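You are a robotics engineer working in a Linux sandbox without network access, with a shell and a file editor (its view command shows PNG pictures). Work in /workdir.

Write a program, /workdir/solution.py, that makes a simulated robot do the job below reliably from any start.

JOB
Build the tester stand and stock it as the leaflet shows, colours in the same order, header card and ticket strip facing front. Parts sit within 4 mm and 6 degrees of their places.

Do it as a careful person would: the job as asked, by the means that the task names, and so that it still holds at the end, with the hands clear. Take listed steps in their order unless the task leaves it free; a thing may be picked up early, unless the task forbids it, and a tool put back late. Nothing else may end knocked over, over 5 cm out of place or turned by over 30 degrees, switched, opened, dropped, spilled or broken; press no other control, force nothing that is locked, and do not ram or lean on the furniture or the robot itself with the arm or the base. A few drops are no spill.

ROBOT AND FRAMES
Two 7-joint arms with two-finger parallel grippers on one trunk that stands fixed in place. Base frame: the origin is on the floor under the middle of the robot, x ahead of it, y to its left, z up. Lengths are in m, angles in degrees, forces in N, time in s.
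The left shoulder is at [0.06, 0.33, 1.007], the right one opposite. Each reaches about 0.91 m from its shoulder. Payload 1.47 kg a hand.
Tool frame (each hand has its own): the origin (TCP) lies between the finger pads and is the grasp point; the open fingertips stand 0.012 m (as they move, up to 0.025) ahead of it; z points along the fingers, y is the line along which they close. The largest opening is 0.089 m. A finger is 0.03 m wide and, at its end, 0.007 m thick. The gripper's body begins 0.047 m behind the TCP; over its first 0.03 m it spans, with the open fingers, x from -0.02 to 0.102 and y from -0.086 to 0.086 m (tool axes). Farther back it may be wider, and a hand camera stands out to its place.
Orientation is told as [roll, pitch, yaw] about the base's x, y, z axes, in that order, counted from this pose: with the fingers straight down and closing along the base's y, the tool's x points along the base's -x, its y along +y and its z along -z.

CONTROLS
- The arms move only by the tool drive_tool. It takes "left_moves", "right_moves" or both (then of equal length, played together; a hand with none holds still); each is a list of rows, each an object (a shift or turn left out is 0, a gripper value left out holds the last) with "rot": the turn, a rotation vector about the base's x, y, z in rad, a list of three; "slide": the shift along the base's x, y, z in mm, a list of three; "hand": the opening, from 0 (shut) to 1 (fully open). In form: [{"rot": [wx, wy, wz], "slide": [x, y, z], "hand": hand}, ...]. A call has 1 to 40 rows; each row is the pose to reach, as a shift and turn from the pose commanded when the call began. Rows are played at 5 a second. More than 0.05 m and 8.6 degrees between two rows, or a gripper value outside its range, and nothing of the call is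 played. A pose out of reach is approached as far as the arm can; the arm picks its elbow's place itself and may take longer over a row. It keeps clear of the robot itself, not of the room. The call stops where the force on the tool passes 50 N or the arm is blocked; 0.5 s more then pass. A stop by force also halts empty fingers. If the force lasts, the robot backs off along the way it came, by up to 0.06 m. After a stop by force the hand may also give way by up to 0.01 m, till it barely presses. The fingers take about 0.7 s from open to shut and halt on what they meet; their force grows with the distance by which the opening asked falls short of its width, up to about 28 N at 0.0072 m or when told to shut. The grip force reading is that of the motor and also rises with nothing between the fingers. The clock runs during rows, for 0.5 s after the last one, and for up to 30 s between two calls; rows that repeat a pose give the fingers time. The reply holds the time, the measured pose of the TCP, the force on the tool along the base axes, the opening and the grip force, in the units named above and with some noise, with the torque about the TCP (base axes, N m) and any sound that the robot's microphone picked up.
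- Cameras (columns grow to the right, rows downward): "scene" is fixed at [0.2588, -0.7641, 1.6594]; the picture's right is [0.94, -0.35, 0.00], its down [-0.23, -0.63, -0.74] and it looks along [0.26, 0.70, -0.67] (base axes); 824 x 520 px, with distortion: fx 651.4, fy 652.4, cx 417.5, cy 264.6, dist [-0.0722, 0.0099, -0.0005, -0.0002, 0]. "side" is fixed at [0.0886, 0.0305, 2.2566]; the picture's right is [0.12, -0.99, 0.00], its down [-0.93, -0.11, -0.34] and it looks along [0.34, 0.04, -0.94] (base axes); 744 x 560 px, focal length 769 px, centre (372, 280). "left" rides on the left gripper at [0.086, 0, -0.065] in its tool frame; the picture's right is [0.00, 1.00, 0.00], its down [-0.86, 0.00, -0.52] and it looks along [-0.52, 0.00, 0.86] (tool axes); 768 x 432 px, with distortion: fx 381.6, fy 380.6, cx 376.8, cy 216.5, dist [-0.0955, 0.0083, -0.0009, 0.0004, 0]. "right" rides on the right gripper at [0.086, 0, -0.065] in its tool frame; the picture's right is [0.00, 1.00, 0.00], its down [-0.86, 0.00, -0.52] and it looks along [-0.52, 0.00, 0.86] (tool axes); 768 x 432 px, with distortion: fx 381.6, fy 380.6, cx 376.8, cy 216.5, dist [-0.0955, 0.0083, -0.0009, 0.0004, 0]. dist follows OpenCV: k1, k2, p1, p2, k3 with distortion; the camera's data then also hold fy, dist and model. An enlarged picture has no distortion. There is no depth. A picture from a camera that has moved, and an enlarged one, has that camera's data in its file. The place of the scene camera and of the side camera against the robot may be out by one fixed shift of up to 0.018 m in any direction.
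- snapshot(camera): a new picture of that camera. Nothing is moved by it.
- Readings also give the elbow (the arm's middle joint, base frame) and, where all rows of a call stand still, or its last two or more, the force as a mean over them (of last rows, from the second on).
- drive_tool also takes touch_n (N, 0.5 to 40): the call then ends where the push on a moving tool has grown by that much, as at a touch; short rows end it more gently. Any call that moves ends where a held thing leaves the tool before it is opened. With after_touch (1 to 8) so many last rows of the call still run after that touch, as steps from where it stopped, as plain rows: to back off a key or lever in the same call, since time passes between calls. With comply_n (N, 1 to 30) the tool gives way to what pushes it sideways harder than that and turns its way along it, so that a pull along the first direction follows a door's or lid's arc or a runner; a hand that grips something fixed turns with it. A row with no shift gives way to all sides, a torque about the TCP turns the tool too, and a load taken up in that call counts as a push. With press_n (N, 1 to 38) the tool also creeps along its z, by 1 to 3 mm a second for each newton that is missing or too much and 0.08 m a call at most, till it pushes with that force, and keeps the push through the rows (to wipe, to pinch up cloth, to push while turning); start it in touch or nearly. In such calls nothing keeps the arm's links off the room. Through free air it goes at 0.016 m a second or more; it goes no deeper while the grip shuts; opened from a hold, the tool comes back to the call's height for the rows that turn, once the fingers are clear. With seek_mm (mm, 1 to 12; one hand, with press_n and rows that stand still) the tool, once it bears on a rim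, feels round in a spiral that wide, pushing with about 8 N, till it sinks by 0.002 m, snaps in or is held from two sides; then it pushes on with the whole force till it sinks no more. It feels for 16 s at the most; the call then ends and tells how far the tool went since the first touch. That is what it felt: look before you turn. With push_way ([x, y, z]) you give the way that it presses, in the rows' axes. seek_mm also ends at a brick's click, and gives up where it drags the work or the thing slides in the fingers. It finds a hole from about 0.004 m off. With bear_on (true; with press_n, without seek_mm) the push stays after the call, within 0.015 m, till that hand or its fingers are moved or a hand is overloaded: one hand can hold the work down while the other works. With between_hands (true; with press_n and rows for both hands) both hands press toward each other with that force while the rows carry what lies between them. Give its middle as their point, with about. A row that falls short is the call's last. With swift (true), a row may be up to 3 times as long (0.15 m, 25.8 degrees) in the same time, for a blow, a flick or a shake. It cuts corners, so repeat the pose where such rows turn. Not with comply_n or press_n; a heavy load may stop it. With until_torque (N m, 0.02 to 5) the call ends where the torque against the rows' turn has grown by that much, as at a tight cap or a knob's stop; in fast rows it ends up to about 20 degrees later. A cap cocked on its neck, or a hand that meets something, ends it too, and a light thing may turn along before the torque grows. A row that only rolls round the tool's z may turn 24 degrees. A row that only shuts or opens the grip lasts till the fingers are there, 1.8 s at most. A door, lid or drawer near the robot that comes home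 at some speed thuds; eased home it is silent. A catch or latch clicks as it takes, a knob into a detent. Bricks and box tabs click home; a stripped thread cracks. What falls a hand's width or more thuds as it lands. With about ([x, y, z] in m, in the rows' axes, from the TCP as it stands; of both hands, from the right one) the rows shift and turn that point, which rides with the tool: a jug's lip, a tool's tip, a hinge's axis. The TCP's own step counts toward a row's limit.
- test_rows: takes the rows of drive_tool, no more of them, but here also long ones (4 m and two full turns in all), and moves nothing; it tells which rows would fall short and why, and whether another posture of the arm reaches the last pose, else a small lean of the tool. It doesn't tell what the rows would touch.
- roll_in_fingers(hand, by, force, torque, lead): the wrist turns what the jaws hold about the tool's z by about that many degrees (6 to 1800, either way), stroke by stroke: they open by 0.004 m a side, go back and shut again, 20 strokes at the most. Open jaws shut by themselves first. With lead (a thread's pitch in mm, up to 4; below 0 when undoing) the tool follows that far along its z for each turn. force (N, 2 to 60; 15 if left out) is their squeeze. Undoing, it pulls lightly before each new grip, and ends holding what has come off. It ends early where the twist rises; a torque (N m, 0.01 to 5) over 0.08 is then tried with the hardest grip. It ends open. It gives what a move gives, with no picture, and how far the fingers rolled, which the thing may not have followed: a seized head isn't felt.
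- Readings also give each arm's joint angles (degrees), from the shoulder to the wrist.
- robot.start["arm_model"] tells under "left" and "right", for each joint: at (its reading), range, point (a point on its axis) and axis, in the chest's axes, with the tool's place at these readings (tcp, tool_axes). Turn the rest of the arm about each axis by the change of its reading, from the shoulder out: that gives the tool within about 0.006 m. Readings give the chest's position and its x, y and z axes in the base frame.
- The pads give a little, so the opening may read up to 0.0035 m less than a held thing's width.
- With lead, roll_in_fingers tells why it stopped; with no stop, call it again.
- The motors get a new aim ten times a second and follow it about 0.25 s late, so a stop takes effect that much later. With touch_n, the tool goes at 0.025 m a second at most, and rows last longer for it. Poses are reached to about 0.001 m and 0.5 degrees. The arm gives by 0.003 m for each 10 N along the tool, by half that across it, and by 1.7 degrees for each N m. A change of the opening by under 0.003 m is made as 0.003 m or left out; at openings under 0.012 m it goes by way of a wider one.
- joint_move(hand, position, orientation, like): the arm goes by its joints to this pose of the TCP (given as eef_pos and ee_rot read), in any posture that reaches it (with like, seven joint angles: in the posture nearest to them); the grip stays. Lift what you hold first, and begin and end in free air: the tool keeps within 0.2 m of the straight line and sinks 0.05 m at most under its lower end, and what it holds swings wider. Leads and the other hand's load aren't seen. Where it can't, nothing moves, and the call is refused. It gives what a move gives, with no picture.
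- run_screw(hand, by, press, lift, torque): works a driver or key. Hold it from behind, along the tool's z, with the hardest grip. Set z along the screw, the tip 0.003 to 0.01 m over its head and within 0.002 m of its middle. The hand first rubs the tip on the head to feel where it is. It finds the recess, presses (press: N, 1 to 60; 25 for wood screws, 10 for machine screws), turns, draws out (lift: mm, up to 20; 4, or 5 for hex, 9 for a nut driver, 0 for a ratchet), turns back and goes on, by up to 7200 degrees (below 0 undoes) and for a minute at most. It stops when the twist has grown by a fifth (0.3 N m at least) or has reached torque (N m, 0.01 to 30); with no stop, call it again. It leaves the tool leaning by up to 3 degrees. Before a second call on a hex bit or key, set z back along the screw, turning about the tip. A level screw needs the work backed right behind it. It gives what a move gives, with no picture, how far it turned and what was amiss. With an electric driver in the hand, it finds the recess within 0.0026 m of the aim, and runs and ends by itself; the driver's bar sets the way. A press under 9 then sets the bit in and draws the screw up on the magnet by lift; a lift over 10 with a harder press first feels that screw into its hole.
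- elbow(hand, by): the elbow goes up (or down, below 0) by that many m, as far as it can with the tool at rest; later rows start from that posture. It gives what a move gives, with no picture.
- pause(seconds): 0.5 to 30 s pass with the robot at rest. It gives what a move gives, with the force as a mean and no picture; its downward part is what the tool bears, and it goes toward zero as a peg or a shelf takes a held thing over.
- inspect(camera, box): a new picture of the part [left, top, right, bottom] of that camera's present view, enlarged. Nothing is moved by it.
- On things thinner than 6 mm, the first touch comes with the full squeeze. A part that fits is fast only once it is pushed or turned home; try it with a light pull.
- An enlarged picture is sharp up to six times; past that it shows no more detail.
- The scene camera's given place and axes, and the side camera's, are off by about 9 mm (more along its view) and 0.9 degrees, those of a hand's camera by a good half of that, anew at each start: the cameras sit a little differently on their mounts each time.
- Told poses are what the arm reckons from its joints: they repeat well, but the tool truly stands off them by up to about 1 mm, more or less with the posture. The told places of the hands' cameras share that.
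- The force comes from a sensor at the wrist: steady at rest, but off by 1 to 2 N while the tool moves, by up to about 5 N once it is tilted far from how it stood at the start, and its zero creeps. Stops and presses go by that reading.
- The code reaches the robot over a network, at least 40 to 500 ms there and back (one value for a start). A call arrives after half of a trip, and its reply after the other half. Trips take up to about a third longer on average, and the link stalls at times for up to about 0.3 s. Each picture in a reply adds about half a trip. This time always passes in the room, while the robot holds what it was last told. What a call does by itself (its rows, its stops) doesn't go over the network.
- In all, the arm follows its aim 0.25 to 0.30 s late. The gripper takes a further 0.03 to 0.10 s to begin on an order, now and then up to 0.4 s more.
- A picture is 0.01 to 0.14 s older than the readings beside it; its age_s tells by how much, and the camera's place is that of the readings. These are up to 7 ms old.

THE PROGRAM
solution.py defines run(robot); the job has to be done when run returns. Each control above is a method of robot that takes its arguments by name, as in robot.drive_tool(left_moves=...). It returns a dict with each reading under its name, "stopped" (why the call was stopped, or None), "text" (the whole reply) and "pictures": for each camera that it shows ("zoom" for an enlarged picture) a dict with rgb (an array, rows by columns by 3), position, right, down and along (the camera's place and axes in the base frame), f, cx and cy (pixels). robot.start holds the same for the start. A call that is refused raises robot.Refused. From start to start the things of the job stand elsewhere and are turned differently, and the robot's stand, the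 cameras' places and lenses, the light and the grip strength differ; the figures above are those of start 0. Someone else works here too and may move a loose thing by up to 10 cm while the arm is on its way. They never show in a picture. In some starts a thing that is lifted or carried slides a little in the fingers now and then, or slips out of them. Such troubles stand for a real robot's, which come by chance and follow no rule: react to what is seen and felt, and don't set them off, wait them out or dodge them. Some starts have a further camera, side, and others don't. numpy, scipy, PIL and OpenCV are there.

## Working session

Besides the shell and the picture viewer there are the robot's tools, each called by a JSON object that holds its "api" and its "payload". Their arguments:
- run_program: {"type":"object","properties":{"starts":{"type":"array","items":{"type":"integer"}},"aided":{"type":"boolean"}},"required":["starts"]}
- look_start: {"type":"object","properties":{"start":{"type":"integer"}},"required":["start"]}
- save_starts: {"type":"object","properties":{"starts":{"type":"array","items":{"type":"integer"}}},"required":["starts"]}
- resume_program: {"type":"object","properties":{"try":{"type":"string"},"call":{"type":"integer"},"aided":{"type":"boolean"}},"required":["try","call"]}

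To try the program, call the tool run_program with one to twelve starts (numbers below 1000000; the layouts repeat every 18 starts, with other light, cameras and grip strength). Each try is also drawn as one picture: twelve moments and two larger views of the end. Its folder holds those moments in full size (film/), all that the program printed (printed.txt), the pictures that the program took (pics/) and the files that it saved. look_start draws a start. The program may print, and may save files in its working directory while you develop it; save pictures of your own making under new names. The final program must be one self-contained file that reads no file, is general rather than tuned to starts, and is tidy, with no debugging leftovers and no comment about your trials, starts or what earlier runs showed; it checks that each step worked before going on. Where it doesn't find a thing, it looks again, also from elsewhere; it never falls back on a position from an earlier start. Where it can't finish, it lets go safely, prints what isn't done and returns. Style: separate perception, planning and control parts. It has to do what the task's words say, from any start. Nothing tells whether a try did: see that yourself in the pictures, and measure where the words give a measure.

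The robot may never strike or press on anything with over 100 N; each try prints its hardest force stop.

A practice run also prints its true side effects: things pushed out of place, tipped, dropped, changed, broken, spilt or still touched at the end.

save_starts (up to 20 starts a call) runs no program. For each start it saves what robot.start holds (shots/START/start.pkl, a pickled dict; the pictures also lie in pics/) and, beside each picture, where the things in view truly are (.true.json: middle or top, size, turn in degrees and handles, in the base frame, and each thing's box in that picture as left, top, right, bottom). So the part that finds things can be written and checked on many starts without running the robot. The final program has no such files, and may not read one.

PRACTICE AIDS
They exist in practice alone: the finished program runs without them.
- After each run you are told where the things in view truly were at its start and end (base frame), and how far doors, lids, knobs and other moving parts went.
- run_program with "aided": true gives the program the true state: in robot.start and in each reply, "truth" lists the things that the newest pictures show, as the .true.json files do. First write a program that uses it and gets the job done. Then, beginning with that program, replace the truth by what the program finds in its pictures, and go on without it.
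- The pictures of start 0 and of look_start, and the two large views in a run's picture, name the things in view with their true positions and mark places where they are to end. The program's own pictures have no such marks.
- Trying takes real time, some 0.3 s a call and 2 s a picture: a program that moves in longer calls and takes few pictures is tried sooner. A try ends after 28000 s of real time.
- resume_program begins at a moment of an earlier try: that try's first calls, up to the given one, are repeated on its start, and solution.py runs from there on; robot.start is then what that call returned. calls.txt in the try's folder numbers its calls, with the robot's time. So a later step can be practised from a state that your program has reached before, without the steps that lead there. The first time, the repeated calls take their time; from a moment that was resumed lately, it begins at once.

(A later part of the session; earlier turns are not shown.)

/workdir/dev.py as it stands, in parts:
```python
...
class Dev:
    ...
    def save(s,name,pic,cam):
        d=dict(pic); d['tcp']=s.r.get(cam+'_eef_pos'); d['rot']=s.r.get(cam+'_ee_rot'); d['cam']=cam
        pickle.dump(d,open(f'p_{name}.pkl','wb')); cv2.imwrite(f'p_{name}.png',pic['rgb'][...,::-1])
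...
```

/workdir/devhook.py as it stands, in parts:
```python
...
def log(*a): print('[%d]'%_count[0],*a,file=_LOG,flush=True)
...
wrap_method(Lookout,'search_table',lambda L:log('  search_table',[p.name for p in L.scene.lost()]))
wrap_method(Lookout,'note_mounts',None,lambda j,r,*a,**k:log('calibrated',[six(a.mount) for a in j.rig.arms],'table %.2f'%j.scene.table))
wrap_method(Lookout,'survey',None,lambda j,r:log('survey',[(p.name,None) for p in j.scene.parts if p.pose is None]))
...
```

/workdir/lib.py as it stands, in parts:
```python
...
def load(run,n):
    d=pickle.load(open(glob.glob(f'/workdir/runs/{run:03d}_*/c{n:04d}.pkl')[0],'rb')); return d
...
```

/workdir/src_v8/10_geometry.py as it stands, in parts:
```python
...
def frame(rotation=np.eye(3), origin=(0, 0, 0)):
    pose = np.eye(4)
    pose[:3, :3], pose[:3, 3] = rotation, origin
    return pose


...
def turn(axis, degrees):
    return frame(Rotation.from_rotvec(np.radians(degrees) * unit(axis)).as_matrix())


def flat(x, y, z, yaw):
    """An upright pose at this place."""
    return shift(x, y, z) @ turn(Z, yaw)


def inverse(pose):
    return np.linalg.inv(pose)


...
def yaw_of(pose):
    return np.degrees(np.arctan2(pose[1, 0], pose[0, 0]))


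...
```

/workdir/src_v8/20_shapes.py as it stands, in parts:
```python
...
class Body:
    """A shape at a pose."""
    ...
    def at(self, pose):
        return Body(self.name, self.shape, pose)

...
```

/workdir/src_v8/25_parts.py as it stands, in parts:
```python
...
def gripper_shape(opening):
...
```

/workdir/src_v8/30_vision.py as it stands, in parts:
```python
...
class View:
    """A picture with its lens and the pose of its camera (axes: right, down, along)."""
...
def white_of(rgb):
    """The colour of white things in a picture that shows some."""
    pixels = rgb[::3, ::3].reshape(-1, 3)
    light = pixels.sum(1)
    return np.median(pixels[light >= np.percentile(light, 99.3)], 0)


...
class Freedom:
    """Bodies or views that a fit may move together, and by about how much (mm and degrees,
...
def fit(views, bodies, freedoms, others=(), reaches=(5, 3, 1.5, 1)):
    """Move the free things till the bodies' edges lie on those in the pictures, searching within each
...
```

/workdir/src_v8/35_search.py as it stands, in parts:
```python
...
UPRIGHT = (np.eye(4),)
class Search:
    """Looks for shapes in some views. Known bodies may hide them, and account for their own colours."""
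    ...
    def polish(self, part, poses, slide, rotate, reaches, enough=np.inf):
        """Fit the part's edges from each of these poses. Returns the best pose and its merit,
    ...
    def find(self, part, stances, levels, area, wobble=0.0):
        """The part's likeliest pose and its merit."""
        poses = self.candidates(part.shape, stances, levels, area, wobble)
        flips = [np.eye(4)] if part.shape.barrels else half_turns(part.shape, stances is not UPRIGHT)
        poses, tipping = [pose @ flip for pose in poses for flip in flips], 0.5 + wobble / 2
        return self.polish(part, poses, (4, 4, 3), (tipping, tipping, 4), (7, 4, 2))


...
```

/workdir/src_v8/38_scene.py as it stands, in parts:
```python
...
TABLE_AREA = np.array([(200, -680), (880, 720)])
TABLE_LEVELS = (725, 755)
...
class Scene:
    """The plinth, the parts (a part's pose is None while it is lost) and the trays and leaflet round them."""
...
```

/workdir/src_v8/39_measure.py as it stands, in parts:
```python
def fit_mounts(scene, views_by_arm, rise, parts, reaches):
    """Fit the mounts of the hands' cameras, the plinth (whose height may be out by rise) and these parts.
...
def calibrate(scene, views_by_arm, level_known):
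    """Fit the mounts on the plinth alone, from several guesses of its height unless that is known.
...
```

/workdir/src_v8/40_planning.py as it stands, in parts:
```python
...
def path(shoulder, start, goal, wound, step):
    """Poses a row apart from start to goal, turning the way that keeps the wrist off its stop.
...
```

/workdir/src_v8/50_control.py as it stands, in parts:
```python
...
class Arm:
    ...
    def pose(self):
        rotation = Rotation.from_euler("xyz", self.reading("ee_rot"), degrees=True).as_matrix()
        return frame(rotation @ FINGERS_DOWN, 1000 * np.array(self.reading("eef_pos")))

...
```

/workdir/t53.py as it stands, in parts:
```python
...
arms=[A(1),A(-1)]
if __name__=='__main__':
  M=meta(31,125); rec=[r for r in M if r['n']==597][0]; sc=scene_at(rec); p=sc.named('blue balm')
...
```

```bash
cd /workdir; cat src/35_search*; cat src/39_measure*
```

```text
# ======================================================================================
# Perception: finding parts by their colours
# ======================================================================================

UPRIGHT = (np.eye(4),)


class Search:
    """Looks for shapes in some views. Known bodies may hide them, and account for their own colours."""

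    def __init__(self, views, known=()):
        self.views, self.known = list(views), list(known)
        self.random = np.random.default_rng(1)
        self._maps = {}

    def explain(self, body):
        self.known.append(body)
        self._maps.clear()

    def _open_depth(self, view, colour):
        """At each pixel, up to what distance a new thing of this colour would show."""
        if (view, colour) not in self._maps:
            struck = [body for body in self.known if any(alike(colour, other) for other in body.shape.colours)]
            self._maps[view, colour] = view.depth_map(self.known, struck)
        return self._maps[view, colour]

    def _lookup(self, view, colour, poses, points):
        """At each of the points under each of the poses: whether it is in plain view, and has the colour."""
        points = points @ poses[:, :3, :3].transpose(0, 2, 1) + poses[:, None, :3, 3]
        pixels = view.project(points)
        spot = np.clip(np.rint(pixels).astype(int), 0, view.size - 1)
        column, row = spot[..., 0], spot[..., 1]
        in_front = np.linalg.norm(points - view.eye, axis=-1) < self._open_depth(view, colour)[row, column] + 6
        return in_front & view.within(pixels), view.mask(colour)[row, column]

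    def assess(self, shape, poses, views=None):
        """For each of these poses: how well the shape's colours fill its outline and end there (up to 1),
        and how many full views of it the pictures add up to."""
        total, coverage = 0.0, 0.0
        for view in views or self.views:
            eye = np.einsum("nji,nj->ni", poses[:, :3, :3], view.eye - poses[:, :3, 3])
            sight = unit(eye - shape.middle)
            hits, seen, area = 0.0, 1e-6, 1e-6
            for colour, skin in shape.skin.items():
                facing = np.maximum(sight @ skin[:, 1].T, 0)
                clear, found = self._lookup(view, colour, poses, skin[:, 0])
                hits, seen = hits + (facing * clear * found).sum(1), seen + (facing * clear).sum(1)
                area = area + facing.sum(1)
            clear, found = self._lookup(view, shape.colour, poses, shape.halo[:, 0])
            outline = clear * ((sight @ shape.halo[:, 1].T) * (sight @ shape.halo[:, 2].T) < 0)
            spill = (outline * found).sum(1) / (outline.sum(1) + 1)
            total, coverage = total + (hits / seen - 0.8 * spill) * seen / area, coverage + seen / area
        return total / (coverage + 0.25), coverage

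    def likeness(self, shape, poses, views=None):
        return self.assess(shape, poses, views)[0]

    def coverage(self, body):
        return self.assess(body.shape, body.pose[None])[1][0]

    def _guesses(self, view, shape, stances, levels, count):
        """Poses that put some point of the shape on some pixel of its colour."""
        rows, columns = np.nonzero((view.mask(shape.colour) > 0.6) & (self._open_depth(view, shape.colour) > 0))
        if len(rows) < 12:
            return np.zeros((0, 4, 4))
        pick = self.random.integers(len(rows), size=count)
        poses = np.array(stances)[self.random.integers(len(stances), size=count)]
        poses = turned(self.random.uniform(0, 360, (count, 1)) * Z) @ poses
        poses[:, 2, 3] += self.random.uniform(*levels, count) - lowest(shape, poses)
        skin = shape.skin[shape.colour][:, 0]
        points = skin[self.random.integers(len(skin), size=count)]
        points = np.einsum("nij,nj->ni", poses[:, :3, :3], points) + poses[:, :3, 3]
        poses[:, :3, 3] += view.on_level(np.c_[columns[pick], rows[pick]], points[:, 2:]) - points
        return poses

    def _vary(self, shape, poses, spread, levels, wobble):
        """Random neighbours of these poses; a third of them are far along the shape's length."""
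        count, length = len(poses), shape.sizes.max()
        aside, lengthwise = 4 + length / 30, poses[::3, :3, shape.sizes.argmax()] * (1, 1, 0)
        steps = self.random.normal(0, spread, (count, 6)) * (aside, aside, 2 + wobble / 4, wobble, wobble, 10)
        steps[::3] *= 0.2
        steps[::3, :3] += self.random.normal(0, length / 6, (count, 1))[::3] * lengthwise
        varied = turned(steps[:, 3:]) @ poses
        varied[:, :3, 3] = middles(shape, poses) + steps[:, :3] - varied[:, :3, :3] @ shape.middle
        rest = lowest(shape, varied)
        varied[:, 2, 3] += np.clip(rest, *levels) - rest
        return varied

    def leaders(self, shape, poses, count, apart):
        """The likeliest few poses that lie some way apart."""
        poses = poses[np.argsort(-self.likeness(shape, poses))]
        long_axes, places = poses[:, :3, shape.sizes.argmax()], middles(shape, poses)
        chosen = [0]
        for k in range(1, len(poses)):
            if len(chosen) == count:
                break
            differs = (np.linalg.norm(places[chosen] - places[k], axis=1)
                       + 30 * np.linalg.norm(long_axes[chosen] - long_axes[k], axis=1))
            if differs.min() > apart:
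                chosen.append(k)
        return poses[chosen]

    def candidates(self, shape, stances, levels, area, wobble):
        """A few likely poses. Stances are ways of resting, levels the lowest and highest surface that
        the shape may rest on, area the least and greatest x, y of its middle, wobble (degrees) lets it tip."""
        leaders = []
        for view in self.views:
            poses = self._guesses(view, shape, stances, levels, 2000 + 40 * int(levels[1] - levels[0]))
            places = middles(shape, poses)[:, :2]
            poses = poses[((places > area[0]) & (places < area[1])).all(1)]
            leaders.append(poses[np.argsort(-self.likeness(shape, poses, [view]))[:50]])
        poses = np.concatenate(leaders)
        if not len(poses):
            return []
        rounds = (1.0, 50, 9), (0.7, 30, 12), (0.5, 16, 21), (0.3, 10, 30), (0.2, 6, 30), (0.1, 4, 30)
        for spread, keep, brood in sorted(rounds * (2 if wobble else 1), reverse=True):
            poses = self.leaders(shape, poses, keep, 14)
            poses = np.concatenate([poses, self._vary(shape, np.repeat(poses, brood, 0), spread, levels, wobble)])
        return list(self.leaders(shape, poses, 3, 14))

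    def polish(self, part, poses, slide, rotate, reaches, enough=np.inf):
        """Fit the part's edges from each of these poses. Returns the best pose and its merit,
        which counts both colours and edges."""
        best, best_merit = None, -np.inf
        for pose in poses:
            if best_merit < min(enough, self.likeness(part.shape, pose[None])[0] + 0.7):
                body = part.at(pose)
                freedom = Freedom([body], slide, rotate, anchor=shift(*body.middle()))
                share = fit(self.views, [body], [freedom], self.known, reaches)[body.name]
                merit = self.likeness(part.shape, body.pose[None])[0] + 0.5 * share
                if merit > best_merit:
                    best, best_merit = body.pose, merit
        return best, best_merit

    def find(self, part, stances, levels, area, wobble=0.0):
        """The part's likeliest pose and its merit."""
        poses = self.candidates(part.shape, stances, levels, area, wobble)
        flips = [np.eye(4)] if part.shape.barrels else half_turns(part.shape, stances is not UPRIGHT)
        poses, tipping = [pose @ flip for pose in poses for flip in flips], 0.5 + wobble / 2
        return self.polish(part, poses, (4, 4, 3), (tipping, tipping, 4), (7, 4, 2))


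def turned(rotvecs):
    """Poses for an array of rotation vectors in degrees."""
    poses = np.tile(np.eye(4), (len(rotvecs), 1, 1))
    poses[:, :3, :3] = Rotation.from_rotvec(np.radians(rotvecs)).as_matrix()
    return poses


def middles(shape, poses):
    return poses[:, :3, :3] @ shape.middle + poses[:, :3, 3]


def lowest(shape, poses):
    return poses[:, 2, 3] + (poses[:, 2, :3] @ shape.corners.T).min(1)


def half_turns(shape, any_way_up):
    """The turns about a shape's middle that leave its bounding box as it is."""
    axes = (0 * Z, Z, X, Y) if any_way_up else (0 * Z, Z)
    return [twisted(np.eye(4), 0, np.pi * axis, shape.middle) for axis in axes]


def fit_mounts(scene, views_by_arm, rise, parts, reaches):
    """Fit the mounts of the hands' cameras, the plinth (whose height may be out by rise) and these parts.
    Returns the share of the plinth's edges that match."""
    freedoms = [Freedom(views, 6, 1) for views in views_by_arm]
    freedoms += [Freedom([part], (4, 4, 0.2), (0.3, 0.3, 2)) for part in parts]
    freedoms += [Freedom([scene.plinth], (10, 10, rise), (0, 0, 4))]
    return fit(sum(views_by_arm, []), [scene.plinth, *parts], freedoms, scene.obstacles(), reaches)["plinth"]


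def calibrate(scene, views_by_arm, level_known):
    """Fit the mounts on the plinth alone, from several guesses of its height unless that is known.
    Returns whether the views then agree on it."""
    views, start, results = sum(views_by_arm, []), scene.plinth.pose, []
    for guess in [0] if level_known else range(-18, 19, 9):
        scene.plinth.pose = shift(z=guess) @ start
        for view in views:
            view.pose = view.told
        share = fit_mounts(scene, views_by_arm, 0 if level_known else 10, (), (20, 14, 9, 5, 3, 1.5))
        results.append((share, scene.plinth.pose, [view.pose for view in views]))
    share, scene.plinth.pose, poses = max(results, key=lambda result: result[0])
    for view, pose in zip(views, poses):
        view.pose = pose
    return share > 0.4


def leanings(part):
    """The part's pose and, for a plate that stands on edge, the same leaning either way."""
    if not part.shape.stands_on_edge or not stands_up(part):
        return [part.pose]
    foot = np.eye(3)[part.shape.sizes[:2].argmax()]
    return [part.pose @ turn(foot, lean) for lean in (0, 4, -4, 8, -8)]


def tippings(body):
    """The pose of a fallen body, and the same tipped either way about the axis that pictures show least."""
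    axis = body.pose[:3, 1] if body.shape.barrels else body.pose[:3, body.shape.sizes.argmax()]
    return [twisted(body.pose, 0, np.radians(angle) * axis, body.middle()) for angle in (0, 14, -14, 28, -28)]


def confirm(scene, part, views, least=STILL_THERE):
    """Fit a part, or the plinth, close to where it is thought to be. Returns whether it was seen there."""
    rise, tip = (0, 0) if part is scene.plinth else (0.3 if len(views) == 1 else 1.5, 0.7)
    search = Search(views, scene.obstacles(part))
    pose, merit = search.polish(part, leanings(part), (4, 4, rise), (tip, tip, 3), (6, 3, 1.5), enough=1.1)
    if merit > least:
        part.pose = pose
    return merit > least


def stood_on_rest(scene, part, pose, search):
    """The best fit, with its merit, of a part that stands near this pose at one of the heights that it can."""
    poses = [shift(z=scene.table + height - pose[2, 3]) @ pose for height in part.rests]
    return search.polish(part, poses, (4, 4, 0.2), (0.5, 0.5, 4), (7, 4, 2))


def fitted_in_place(scene, part, search):
    """The best fit, with its merit, of a part that rests in its guides."""
    return search.polish(part, leanings(part.at(scene.place_of(part))), (1, 1, 0), 1.5, (3, 1.5, 1))


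def seek(scene, part, search, area, fallen):
    """Look for a part that stands in the area or, if it may have fallen, lies there in any way.
    Only in its own place can it be sunk into the plinth."""
    def weighed(pose, merit, bonus=0.0):
        sunk = 0.0 if pose is None else -part.at(pose).gap_to([scene.plinth], 0)
        return pose, merit + bonus - 0.05 * max(sunk - 2, 0)

    pose, merit = search.find(part, UPRIGHT, (scene.table, scene.table + max(part.rests) + 2), area)
    if merit > FOUND:
        pose, merit = stood_on_rest(scene, part, pose, search)
    if fallen:
        seated, seated_merit = fitted_in_place(scene, part, search)
        options = [weighed(pose, merit, 0.08), (seated, seated_merit + 0.08)]
        for wobble, highest in ((0, 22), (10, 90), (10, 40), (10, 60)):
            if wobble == 0 or max(merit for _, merit in options) < 1.15:
                pose, merit = search.find(part, UPRIGHT + part.falls, (scene.table, scene.table + highest), area, wobble)
                if merit > FOUND:
                    tipped = tippings(part.at(levelled(part.shape, pose)))
                    options += [weighed(pose, merit, -0.003 * wobble),
                                weighed(*search.polish(part, tipped, 6, (8, 8, 4), (12, 7, 4, 2, 1.5)))]
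        pose, merit = max(options, key=lambda option: option[1])
        if merit > FOUND and part.falls and tilt_of(pose) > 45:
            pose = laid_flat(scene, part.at(levelled(part.shape, pose)), search, merit - 0.15)
    if merit > FOUND:
        part.pose = levelled(part.shape, pose)
        search.explain(part)


def laid_flat(scene, body, search, least):
    """The pose of a fallen body. If nothing props it up, it lies flat on the table or in a tray,
    which is more exact than pictures tell."""
    upward = body.pose[2, :3]
    face = np.sign(upward) * (np.abs(upward) == np.abs(upward).max())
    righting = Rotation.align_vectors(Z, body.pose[:3, :3] @ face)[0].as_rotvec()
    level = body.at(twisted(body.pose, 0, righting, body.middle()))
    for height in (0, TRAY_FLOOR):
        laid = level.at(shift(z=scene.table + height - level.corners()[:, 2].min()) @ level.pose)
        if np.abs(laid.corners() - body.corners()).max() < 12 and laid.gap_to(search.known, 0) > -0.3:
            pose, merit = search.polish(body, [laid.pose], (4, 4, 0), (0, 0, 4), (4, 2, 1.5))
            return pose if merit > least else body.pose
    return body.pose


def levelled(shape, pose):
    """The pose, or one that looks the same: a round part is spun till its y axis lies level,
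    and a plain block or shelf counts as the right way up."""
    if shape.barrels and tilt_of(pose) > 3:
        across = unit(np.cross(Z, pose[:3, 2]))
        return frame(np.stack([np.cross(across, pose[:3, 2]), across, pose[:3, 2]], 1), pose[:3, 3])
    if shape.sizes.argmin() == 2 and tilt_of(pose) > 90:
        return pose @ half_turns(shape, True)[2]
    return pose


def seek_lost(scene, views, area=TABLE_AREA, fallen=False):
    """Look for all lost parts, the big ones first."""
    search = Search(views, scene.obstacles())
    for part in sorted(scene.lost(), key=lambda part: -part.shape.radius):
        seek(scene, part, search, area, fallen)


def seek_stand(scene, views):
    """Find the plinth, with whatever is built on it, where it was or elsewhere. Returns whether it was seen."""
    search, plinth = Search(views, scene.obstacles(*scene.stand())), scene.plinth
    places = [plinth.pose] + search.candidates(plinth.shape, UPRIGHT, (scene.table, scene.table), TABLE_AREA, 0)
    best, best_share = plinth.pose, 0.0
    for pose, angle in itertools.product(places, (0, 180)):
        if best_share < 0.7:
            scene.shift_stand(pose @ turn(Z, angle))
            freedom = Freedom(scene.stand(), (8, 8, 0), (0, 0, 4), anchor=plinth.pose)
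            share = np.mean(list(fit(views, scene.framework(), [freedom], scene.obstacles(), (12, 7, 4, 2)).values()))
            if share > best_share:
                best, best_share = plinth.pose, share
    scene.shift_stand(best if best_share > 0.35 else places[0])
    if best_share > 0.35:
        refit_framework(scene, views)
    return best_share > 0.35


def refit_framework(scene, views):
    """Fit the plinth with the riser, and then follow any side that has tipped in its slot or been righted."""
    freedoms = [Freedom(scene.stand(), (8, 8, 0), (0, 0, 4), anchor=scene.plinth.pose)]
    freedoms += [Freedom([view], 1, 0.2) for view in views]
    fit(views, scene.framework()[:2], freedoms, scene.obstacles(), (7, 4, 2, 1))
    for part in scene.framework()[2:]:
        pose, merit = fitted_in_place(scene, part, Search(views, scene.obstacles(part)))
        if merit > FOUND and np.abs(misfit(part, pose)).max() > 2.5:
            part.pose = pose


def refit_tray(scene, tray, views):
    """Follow a tray that may have been pushed a little."""
    options = [(0.5, tray.pose)]
    for push in itertools.product((0, -12, 12), repeat=2):
        moved = tray.at(tray.pose @ shift(*push))
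        share = fit(views, [moved], [Freedom([moved], (8, 8, 0), (0, 0, 4))], scene.obstacles(), (12, 7, 4, 2))[tray.name]
        options.append((share - 0.004 * distance(moved.pose, tray.pose), moved.pose))
    tray.pose = max(options, key=lambda option: option[0])[1]


def squared_up(in_hand, hold, reach):
    """A part's pose in the tool's frame, centred between the fingers and flat against them:
    it can only have slid or swung in their plane. reach is where they press on it."""
    slip = shift(z=-reach) @ in_hand @ hold @ shift(z=reach)
    swing = np.degrees(np.arctan2(slip[0, 2], slip[2, 2]))
    return shift(slip[0, 3], 0, slip[2, 3] + reach) @ turn(Y, swing) @ shift(z=-reach) @ inverse(hold)


def seek_in_hand(scene, part, views, pads):
    """Find a part that may have slid or swung between the pads (the tool's pose at their middle).
    The farther it would have moved, the better the pictures have to bear that out."""
    slips = np.array(list(itertools.product(np.arange(-18, 19, 3), np.arange(-6, 22, 3), np.arange(-30, 31, 2))), float)
    motions = turned(slips[:, 2:] * Y)
    motions[:, [0, 2], 3] = slips[:, :2]
    search = Search(views, scene.obstacles(part))
    sunk = [pads @ shift(z=by) @ inverse(pads) @ part.pose for by in (0, 5, 10)]

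    def settle(pose):
        moved = part.at(pose)
        freedoms = [Freedom([moved], (4, 0.3, 4), (0.25, 3, 0.2), anchor=pads)]
        share = fit(views, [moved], freedoms, search.known, (5, 3, 1.5))[part.name]
        slip = inverse(pads) @ moved.pose @ inverse(part.pose) @ pads
        doubt = 0.006 * (abs(slip[0, 3]) + tilt_of(slip)) + 0.002 * abs(slip[2, 3])
        return share + 0.5 * search.likeness(part.shape, moved.pose[None])[0] - doubt, moved.pose

    poses = sunk + list(search.leaders(part.shape, pads @ motions @ inverse(pads) @ part.pose, 4, 5))
    part.pose = max(map(settle, poses), key=lambda option: option[0])[1]


def refit_stand(scene, views, reaches, part=None, pads=None):
    """Fit the stand and a part that is carried to it; pads is the tool's pose at their middle.
    Returns the shares of the edges that match, by name."""
    stand = scene.stand()
    freedoms = [Freedom(stand, (5, 5, 0), (0, 0, 2), anchor=scene.plinth.pose)]
    freedoms += [Freedom([views[0]], 0.5, 0.1)] + [Freedom([view], 1.5, 0.3) for view in views[1:]]
    if part is not None:
        freedoms += [Freedom([scene.named(name)], (0.3, 0.3, 0.1), 0.2) for name, _ in part.anchors]
        freedoms += [Freedom([part], (5, 0.3, 5), (0.25, 5, 0.2), anchor=pads)]
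    return fit(views, stand + [part] * (part is not None), freedoms, scene.things(), reaches)


def settled(scene, part, views, least):
    """Fit a part that rests in its guides. Returns whether it was seen there."""
    pose, merit = fitted_in_place(scene, part, Search(views, scene.obstacles(part)))
    part.pose = pose if merit > least else scene.place_of(part)
    return merit > least


def lean_in_slot(scene, strip, view):
    """How far back the ticket strip's top is from where it would be upright; None if the strip is not seen.
    In a view steeply down on its face, the gold from the slot's rim to the top edge widens as it leans back."""
    (length, _, height), step = strip.shape.sizes, 0.1
    rim = scene.place_of(strip) @ shift(z=SLOT_DEPTH)
    ys, xs = np.meshgrid(np.arange(-9, 17, step), np.arange(-0.36 * length, 0.36 * length, 2))
    points = carry(rim, np.stack([xs, ys, 0 * xs], -1))
    pixels, eye = view.project(points), carry(inverse(rim), view.eye)
    seen = (view.within(pixels) & unhidden(view.eye, points.reshape(-1, 3), view.blockers).reshape(xs.shape)).all(1)
    if seen.sum() < 5:
        return None
    gold = np.median(np.log(sample(view.rgb, pixels[seen]) + 8) @ CUES["gold"], 0)
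    ground, peak = np.percentile(gold, (10, 100))
    if peak - ground < 0.3:
        return None
    edges = np.flatnonzero(np.diff(gold > (ground + peak) / 2, prepend=False, append=False))
    top_on_rim = step * (edges[1::2] - edges[::2]).max() - SLOT_WIDTH / 2
    return top_on_rim + (eye[1] - top_on_rim) * (height - SLOT_DEPTH) / eye[2] - SLOT_WIDTH / 2


def ink_on(part, view, others):
    """For the face of a plate that the view shows: whether it is the front, the share of it that
    is print, and how high on the plate that lies (0 to 1)."""
    length, thickness, height = part.shape.sizes
    front = carry(inverse(part.pose), view.eye)[1] < 0
    xs, zs = np.meshgrid(np.arange(-0.36 * length, 0.36 * length, 0.5), np.arange(3, height - 3, 0.5))
    points = carry(part.pose, np.stack([xs, np.full(xs.shape, thickness / (-2 if front else 2)), zs], -1))
    pixels = view.project(points)
    seen = view.within(pixels) & unhidden(view.eye, points.reshape(-1, 3), others + view.blockers, 3).reshape(xs.shape)
    level = np.log(cv2.GaussianBlur(sample(view.rgb, pixels).mean(2), (0, 0), 1.2) + 8)
    ground = cv2.medianBlur(np.uint8(45 * level), 51) / 45
    ink = seen & (np.abs(level - ground) > 0.25)
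    return front, ink.sum() / max(seen.sum(), 1), zs[ink].mean() / height if ink.any() else 0.5
```

```bash
cd /workdir; cat runs/041_start495106/pics/010_left.json; sed -n '/^class View/,/def within/p' src/30_vision.py; sed -n '/^def fit(/,/^def [a-z_]*(/p' src/30_vision.py; grep -n "^FOUND\|^SURE\|STILL_THERE\b.*=\|GLIMPSED.*=" src/*; sed -n '/def opening/,/def [a-z]*(/p' src/20_shapes.py
```

```text
{"position": [0.5842, 0.1302, 1.1848], "right": [-0.0002, -1.0, -0.0027], "down": [-0.9881, 0.0006, -0.1539], "along": [0.1539, 0.0027, -0.9881], "f": 381.6, "cx": 376.8, "cy": 216.5, "fy": 380.6, "dist": [-0.0955, 0.0083, -0.0009, 0.0004, 0], "model": "radial", "age_s": 0.025}class View:
    """A picture with its lens and the pose of its camera (axes: right, down, along)."""

    def __init__(self, picture, correction=np.eye(4), white=None):
        axes = np.stack([picture["right"], picture["down"], picture["along"]], 1)
        self.told = frame(Rotation.from_matrix(axes).as_matrix(), 1000 * np.asarray(picture["position"]))
        self.pose = self.told @ correction
        self.rgb = np.asarray(picture["rgb"])[..., :3].astype(np.float32)
        self.size = np.array(self.rgb.shape[1::-1])
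        self.focal = np.array([picture["f"], picture.get("fy") or picture["f"]])
        self.centre = np.array([picture["cx"], picture["cy"]]) - 0.5
        self.dist = np.zeros(5) if picture.get("dist") is None else np.asarray(picture["dist"], float)
        self.white = white_of(self.rgb) if white is None else white
        self.blockers = []
        self._masks, self._depths = {}, {}

    @property
    def eye(self):
        return self.pose[:3, 3]

    def project(self, points):
        """Pixels of base-frame points; far outside the picture for those out of the lens's field."""
        local = (np.asarray(points, float) - self.eye) @ self.pose[:3, :3]
        depth = np.maximum(local[..., 2], 1e-3)
        x, y = local[..., 0] / depth, local[..., 1] / depth
        k1, k2, p1, p2, k3 = self.dist
        r2 = np.minimum(x * x + y * y, 2.6)
        gain = 1 + r2 * (k1 + r2 * (k2 + r2 * k3))
        bent = np.stack([x * gain + 2 * p1 * x * y + p2 * (r2 + 2 * x * x),
                         y * gain + 2 * p2 * x * y + p1 * (r2 + 2 * y * y)], -1)
        return np.clip(bent * self.focal + self.centre, -9000, 9000)

    def rays(self, pixels):
        lens = np.array([[self.focal[0], 0, self.centre[0]], [0, self.focal[1], self.centre[1]], [0, 0, 1]])
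        ideal = cv2.undistortPoints(np.asarray(pixels, float).reshape(-1, 1, 2), lens, self.dist)[:, 0]
        return np.c_[ideal, np.ones(len(ideal))] @ self.pose[:3, :3].T

    def on_level(self, pixels, z):
        """Where the sight lines of these pixels meet the level z."""
        rays = self.rays(pixels)
        return self.eye + rays * ((z - self.eye[2]) / np.minimum(rays[:, 2:], -1e-3))

    def scale_at(self, points):
        """Pixels per mm at these points."""
        return self.focal[0] / np.linalg.norm(points - self.eye, axis=-1)

    def within(self, pixels, border=0):
def fit(views, bodies, freedoms, others=(), reaches=(5, 3, 1.5, 1)):
    """Move the free things till the bodies' edges lie on those in the pictures, searching within each
    of the reaches (mm) in turn. Returns for each body's name the share of its visible edge points that match."""
    everything = list(bodies) + [other for other in others if other.name not in {body.name for body in bodies}]
    for reach in reaches:
        matches = [Match(view, body, everything, reach) for view, body in itertools.product(views, bodies)]
        matches = [match for match in matches if len(match.local)]
        for tolerance in np.array([0.6, 0.3, 0.2]) * reach:
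            matrix, pull = np.eye(6 * len(freedoms)), -np.concatenate([freedom.moved for freedom in freedoms])
            for match in matches:
                rows, errors = match.equations(freedoms, tolerance)
                matrix, pull = matrix + rows.T @ rows, pull + rows.T @ errors
            for freedom, step in zip(freedoms, np.linalg.solve(matrix, pull).reshape(-1, 6)):
                freedom.move(step)
    hits = {body.name: [np.zeros(12)] for body in bodies}
    for match in matches:
        hits[match.body.name].append(np.abs(match.errors()) < 2 * match.noise)
    return {name: np.concatenate(found).mean() for name, found in hits.items()}


src/38_scene.py:7:GLIMPSED, STILL_THERE, FOUND, SEATED, SURE = 0.28, 0.42, 0.6, 0.75, 0.85
    def opening(self, xs, ys, z, depth):
        self.loop([(xs[0], ys[0], z), (xs[0], ys[1], z), (xs[1], ys[1], z), (xs[1], ys[0], z)], Z, "white", depth)

    def circle(self, centre, radius, face, cue, depth=0.0):
```

```bash
cd /workdir; cat > t65.py <<'E'
from lib import *
import json
from PIL import Image
def pv(d,n):
    j=json.load(open(f'{d}/pics/{n}.json')); j['rgb']=np.array(Image.open(f'{d}/pics/{n}.png')); return View(j)
def survey_views(d):
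    ns=sorted(os.path.basename(f)[:-5] for f in glob.glob(d+'/pics/*.json') if not os.path.basename(f).startswith('000') and '.true' not in f)[:10]
    out={'left':[],'right':[]}
    for n in ns: out[n.split('_')[1]].append(pv(d,n))
    for s in out:
        w=white_of(np.concatenate([v.rgb for v in out[s][:2]]))
        for v in out[s]: v.white=w
    return out
if __name__=='__main__':
  for d in ('runs/041_start495106','runs/042_start495106'):
    V=survey_views(d); sc=Scene()
    S=Search(V['left'][:2]); found,merit=S.find(sc.plinth,UPRIGHT,TABLE_LEVELS,TABLE_AREA); print(d,found[:3,3],yaw_of(found),merit)
    for a in (0,180):
        p,m=S.polish(sc.plinth,[found@turn(Z,a)],(4,4,3),(.5,.5,4),(7,4,2)); print('  flip',a,p[:3,3],yaw_of(p),m)
    for a in (0,180):
        sc.plinth.pose=flat(*found[:3,3],yaw_of(found)+a); calibrate(sc,list(V.values()),False)
        sh=fit_mounts(sc,list(V.values()),10,(),(1.5,)); print('  calibrated',a,sc.plinth.pose[:3,3],yaw_of(sc.plinth.pose),sh)
        for b in (0,180):
            body=sc.plinth.at(sc.plinth.pose@turn(Z,b)); print('      then',b,fit(V['left']+V['right'],[body],[Freedom([body],(2,2,0),(0,0,1))],[],(3,1.5)))
E
python3 t65.py; sed -n '/^class Match/,/^def fit(/p' src/30_vision.py; sed -n '/^def visible_edges/,/^class Freedom/p' src/30_vision.py
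```

```text
class Match:
    """Edge points of a body, and the lines in a view on which they were seen."""

    def __init__(self, view, body, others, reach):
        self.view, self.body = view, body
        points, self.normals, cues = visible_edges(view, body, others)
        self.local, self.scale = carry(inverse(body.pose), points), view.scale_at(points)
        self.seen = self.place_of(points) + (find_edges(view, points, self.normals, cues, reach) if len(points) else 0)
        self.noise = np.hypot(0.5, 0.15 * self.scale)

    def place_of(self, points):
        return (self.view.project(points) * self.normals).sum(1)

    def errors(self):
        return np.nan_to_num(self.seen - self.place_of(carry(self.body.pose, self.local)), nan=1e3)

    def equations(self, freedoms, tolerance):
        """Weighted rows and errors for one step of a fit; errors beyond the tolerance (mm) count little."""
        points, errors = carry(self.body.pose, self.local), self.errors()
        gradient = np.stack([self.place_of(points + 0.01 * axis) for axis in (X, Y, Z)], 1)
        gradient = 100 * (gradient - self.place_of(points)[:, None])
        rows = np.zeros((len(points), len(freedoms), 6))
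        for k, freedom in enumerate(freedoms):
            for thing, sign in ((self.body, 1), (self.view, -1)):
                if thing in freedom.things:
                    rows[:, k] += freedom.columns(thing, points, sign * gradient)
        weight = 0.4 / self.noise / (1 + (errors / np.maximum(tolerance * self.scale, 1.2 * self.noise)) ** 2)
        return rows.reshape(len(points), 6 * len(freedoms)) * weight[:, None], errors * weight


def fit(views, bodies, freedoms, others=(), reaches=(5, 3, 1.5, 1)):
def visible_edges(view, body, others):
    """The body's edge points that this view shows: (points, outward normals in the picture, cues)."""
    eye = carry(inverse(body.pose), view.eye)
    point, tangent, face, wall, cue, rim = body.shape.edges_seen_from(eye).transpose(1, 0, 2)
    sight = unit(eye - point)
    facing, walling = (sight * face).sum(1), (sight * wall).sum(1)
    is_rim = rim[:, 0] > 0
    keep = np.where(is_rim, facing > 0.1, facing * walling < 0)
    rotation = body.pose[:3, :3]
    world = carry(body.pose, point)
    pixels = view.project(world)
    along = unit(view.project(world + 0.1 * tangent @ rotation.T) - pixels)
    normal = along[:, ::-1] * (1, -1)
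    outward = np.where(is_rim[:, None], wall, face + wall)
    normal *= np.sign(((view.project(world + 0.1 * outward @ rotation.T) - pixels) * normal).sum(1))[:, None]
    wall_width = ((view.project(world - rim * face @ rotation.T) - pixels) * normal).sum(1)
    keep &= ~(is_rim & (walling > 0) & (wall_width > 0.6) & (wall_width < 2.5))
    keep &= view.within(pixels, 4) & (np.abs((sight * tangent).sum(1)) < 0.97)
    keep[keep] = unhidden(view.eye, world[keep], [body], -0.7)
    keep[keep] = unhidden(view.eye, world[keep], [other for other in others + view.blockers if other.name != body.name])
    return world[keep], normal[keep], cue[keep]


def find_edges(view, points, normals, cues, reach):
    """How many pixels along its normal each edge point is seen from where it is expected
    (NaN where no edge with the right cue lies within reach, given in mm)."""
    scale = view.scale_at(points)[:, None]
    stride = np.maximum(1, scale / 2.5)
    reach = np.maximum(2, reach * scale / stride)
    steps = np.arange(-np.ceil(reach.max()) - 4, np.ceil(reach.max()) + 4.1, 0.5)
    normals = (normals * stride)[:, None]
    lines = view.project(points)[:, None] + steps[None, :, None] * normals
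    across = normals[..., ::-1] * (1, -1)
    profiles = sum(sample(view.rgb, lines + side * across) for side in (-1, 0, 1)) / 3
    level = np.einsum("nsc,nc->ns", np.log(profiles + 8), cues)
    drop = -gaussian_filter1d(level, 2.2, axis=1, order=1) * 5.5
    peak = (drop >= np.roll(drop, 1, 1)) & (drop > np.roll(drop, -1, 1)) & (drop > 0.09) & (np.abs(steps) <= reach)
    merit = np.where(peak, np.sqrt(np.abs(drop)) / (1 + (steps / reach) ** 2), 0)
    best, rows = merit.argmax(1), np.arange(len(points))
    best = np.clip(best, 6, len(steps) - 7)

    # The cue picks the edge; its exact place is the steepest change of the plain colours.
    change = unit(profiles[rows, best + 3] - profiles[rows, best - 3])
    slope = gaussian_filter1d(np.einsum("nsc,nc->ns", profiles, change), 1.6, axis=1, order=1)
    near = best[:, None] + np.arange(-3, 4)
    top = near[rows, slope[rows[:, None], near].argmax(1)]
    before, here, after = (slope[rows, top + k] for k in (-1, 0, 1))
    fraction = np.clip(0.5 * (before - after) / np.minimum(before - 2 * here + after, -1e-6), -1, 1)
    return np.where(merit.max(1) > 0, (steps[top] + 0.5 * fraction) * stride[:, 0], np.nan)


class Freedom:Traceback (most recent call last):
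  File "/workdir/t65.py", line 17, in <module>
    S=Search(V['left'][:2]); found,merit=S.find(sc.plinth,UPRIGHT,TABLE_LEVELS,TABLE_AREA); print(d,found[:3,3],yaw_of(found),merit)
                                         ~~~~~~^^^^^^^^^^^^^^^^^^^^^^^^^^^^^^^^^^^^^^^^^^^
  File "/workdir/src/35_search.py", line 137, in find
    poses = self.candidates(part.shape, stances, levels, area, wobble)
  File "/workdir/src/35_search.py", line 108, in candidates
    poses = self._guesses(view, shape, stances, levels, 2000 + 40 * int(levels[1] - levels[0]))
  File "/workdir/src/35_search.py", line 63, in _guesses
    rows, columns = np.nonzero((view.mask(shape.colour) > 0.6) & (self._open_depth(view, shape.colour) > 0))
                                                                  ~~~~~~~~~~~~~~~~^^^^^^^^^^^^^^^^^^^^
  File "/workdir/src/35_search.py", line 24, in _open_depth
    self._maps[view, colour] = view.depth_map(self.known, struck)
                               ~~~~~~~~~~~~~~^^^^^^^^^^^^^^^^^^^^
  File "/workdir/src/30_vision.py", line 98, in depth_map
    coarse = np.min([self.depth_of(body) for body in self.blockers + list(bodies)], 0)
    return _wrapreduction(a, np.minimum, 'min', axis, None, out,
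                          keepdims=keepdims, initial=initial, where=where)
    return ufunc.reduce(obj, axis, dtype, out, **passkwargs)
           ~~~~~~~~~~~~^^^^^^^^^^^^^^^^^^^^^^^^^^^^^^^^^^^^^
ValueError: zero-size array to reduction operation minimum which has no identity
```

```bash
cd /workdir; python3 - <<'E'
s=open('t65.py').read()
s=s.replace("return View(j)","v=View(j); v.blockers=[Body('hand',gripper_shape(89),v.told@inverse(CAM))]; return v")
s=s.replace("def pv(","CAM=frame(Rotation.from_matrix(np.array([[0,1,0],[-.857,0,-.515],[-.515,0,.857]]).T).as_matrix(),(86,0,-65))\ndef pv(")
open('t65.py','w').write(s)
E
python3 t65.py; python3 - <<'E'
from PIL import Image
d='runs/041_start495106/pics/'
ims=[Image.open(d+n) for n in ('008_left.png','010_left.png','013_left.png','017_left.png')]
W=Image.new('RGB',(1536,864))
for i,im in enumerate(ims): W.paste(im,((i%2)*768,(i//2)*432))
W.resize((1152,648)).save('view/m.png')
E
```

```text
runs/041_start495106 [637.58  77.38 736.3 ] 7.824961102824173 1.0799011144484343
  flip 0 [637.62  77.25 736.14] 7.8727200013110625 1.0709028093774653
  flip 180 [637.62  77.12 736.18] -172.07487422668547 0.9407451723716842
  calibrated 0 [635.23  71.65 740.26] 7.8300558106499505 0.8478553097885861
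      then 0 {'plinth': np.float64(0.8485885372112917)}
      then 180 {'plinth': np.float64(0.5677251302406351)}
  calibrated 180 [635.24  71.69 740.15] -172.2016703451216 0.5737501550676095
      then 0 {'plinth': np.float64(0.5737501550676095)}
      then 180 {'plinth': np.float64(0.8469911937377691)}
runs/042_start495106 [637.32  77.42 736.97] 7.789960991025623 1.1161688824985045
  flip 0 [637.58  77.19 736.13] 7.860749578896156 1.078849644977517
  flip 180 [637.58  77.05 736.15] -172.07766148346602 0.9408776219159337
  calibrated 0 [635.24  71.6  740.13] 7.840793231904939 0.8541996830427893
      then 0 {'plinth': np.float64(0.8534682433256126)}
      then 180 {'plinth': np.float64(0.5756109663813422)}
  calibrated 180 [635.25  71.65 739.92] -172.1886499681747 0.5770280327462168
      then 0 {'plinth': np.float64(0.5769755613447463)}
      then 180 {'plinth': np.float64(0.8506770769793827)}
```

View /workdir/view/m.png

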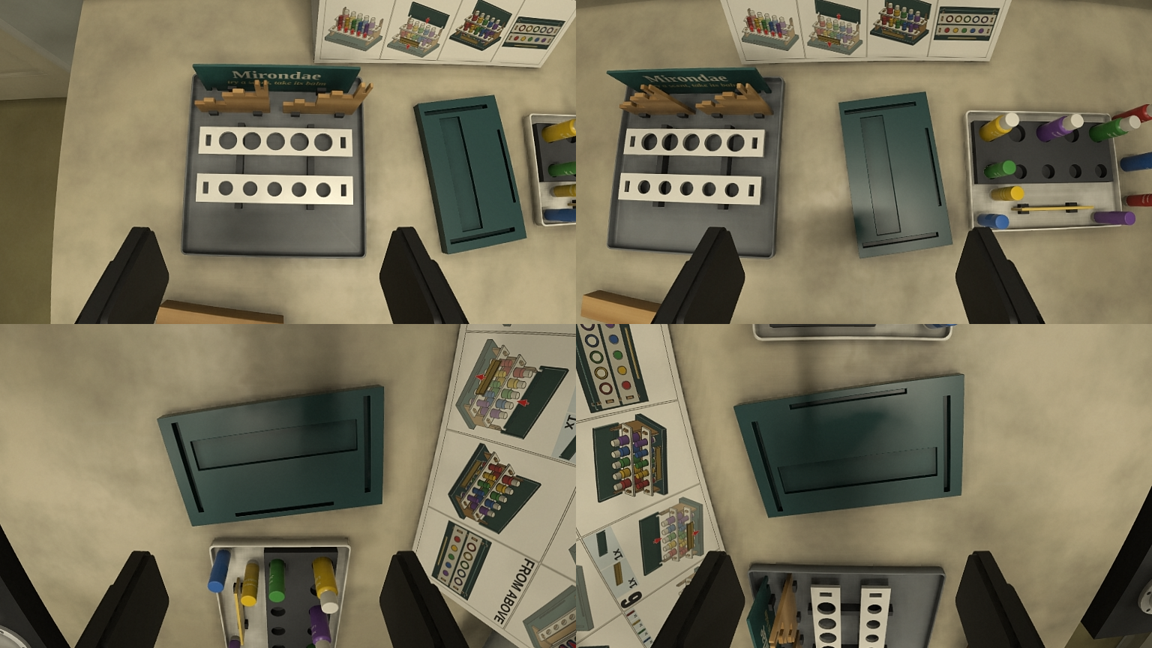

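```bash
cd /workdir; cat > t66.py <<'E'
from t65 import *
from multiprocessing import Pool
def one(a):
    d,seed=a
    V=survey_views(d); sc=Scene()
    S=Search(V['left'][:2]); S.random=np.random.default_rng(seed); found,merit=S.find(sc.plinth,UPRIGHT,TABLE_LEVELS,TABLE_AREA)
    return '%.0f/%.2f/z%.0f'%(yaw_of(found),merit,found[2,3])
if __name__=='__main__':
    with Pool(8) as P:
        for d in ['runs/041_start495106']:
            print(d,P.map(one,[(d,s) for s in range(32)]))
E
nproc; timeout 500 python3 t66.py; python3 - <<'E'
import glob,re,numpy as np
o=[]
for f in sorted(glob.glob('/workdir/runs/0[234]*_start*/log.txt')):
    t=[float(x) for x in re.findall(r'calibrated .* table (\S+)',open(f).read())]
    if len(t)>=2: o.append((t[0]-740,t[-1]-740))
o=np.array(o); print(len(o),'optical',np.percentile(o[:,0],[0,2,10,50,90,98,100]).round(1),'felt',np.percentile(o[:,1],[0,2,10,50,90,98,100]).round(1),'diff',np.percentile(o[:,1]-o[:,0],[0,2,10,50,90,98,100]).round(1))
E
```

```text
2
runs/041_start495106 ['8/1.07/z736', '8/1.08/z736', '8/1.08/z736', '8/1.08/z736', '8/1.01/z740', '8/1.08/z736', '8/0.98/z738', '8/1.08/z736', '8/1.08/z736', '8/1.08/z736', '-172/0.92/z740', '8/1.07/z736', '8/1.07/z736', '8/1.07/z736', '-172/0.92/z740', '7/0.91/z744', '8/1.10/z737', '8/1.11/z737', '8/1.07/z736', '8/1.03/z739', '8/1.08/z736', '8/1.02/z740', '8/1.07/z736', '-172/0.94/z739', '8/1.08/z736', '8/1.08/z736', '8/0.97/z737', '8/1.07/z736', '8/1.03/z739', '8/1.08/z736', '8/1.07/z736', '8/1.08/z736']
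139 optical [-3.1 -1.9 -1.   0.   1.4  4.3 12. ] felt [-1.  -1.  -0.2  0.3  0.8  1.2  1.9] diff [-11.7  -3.1  -1.6   0.3   1.4   2.6   3.7]
```

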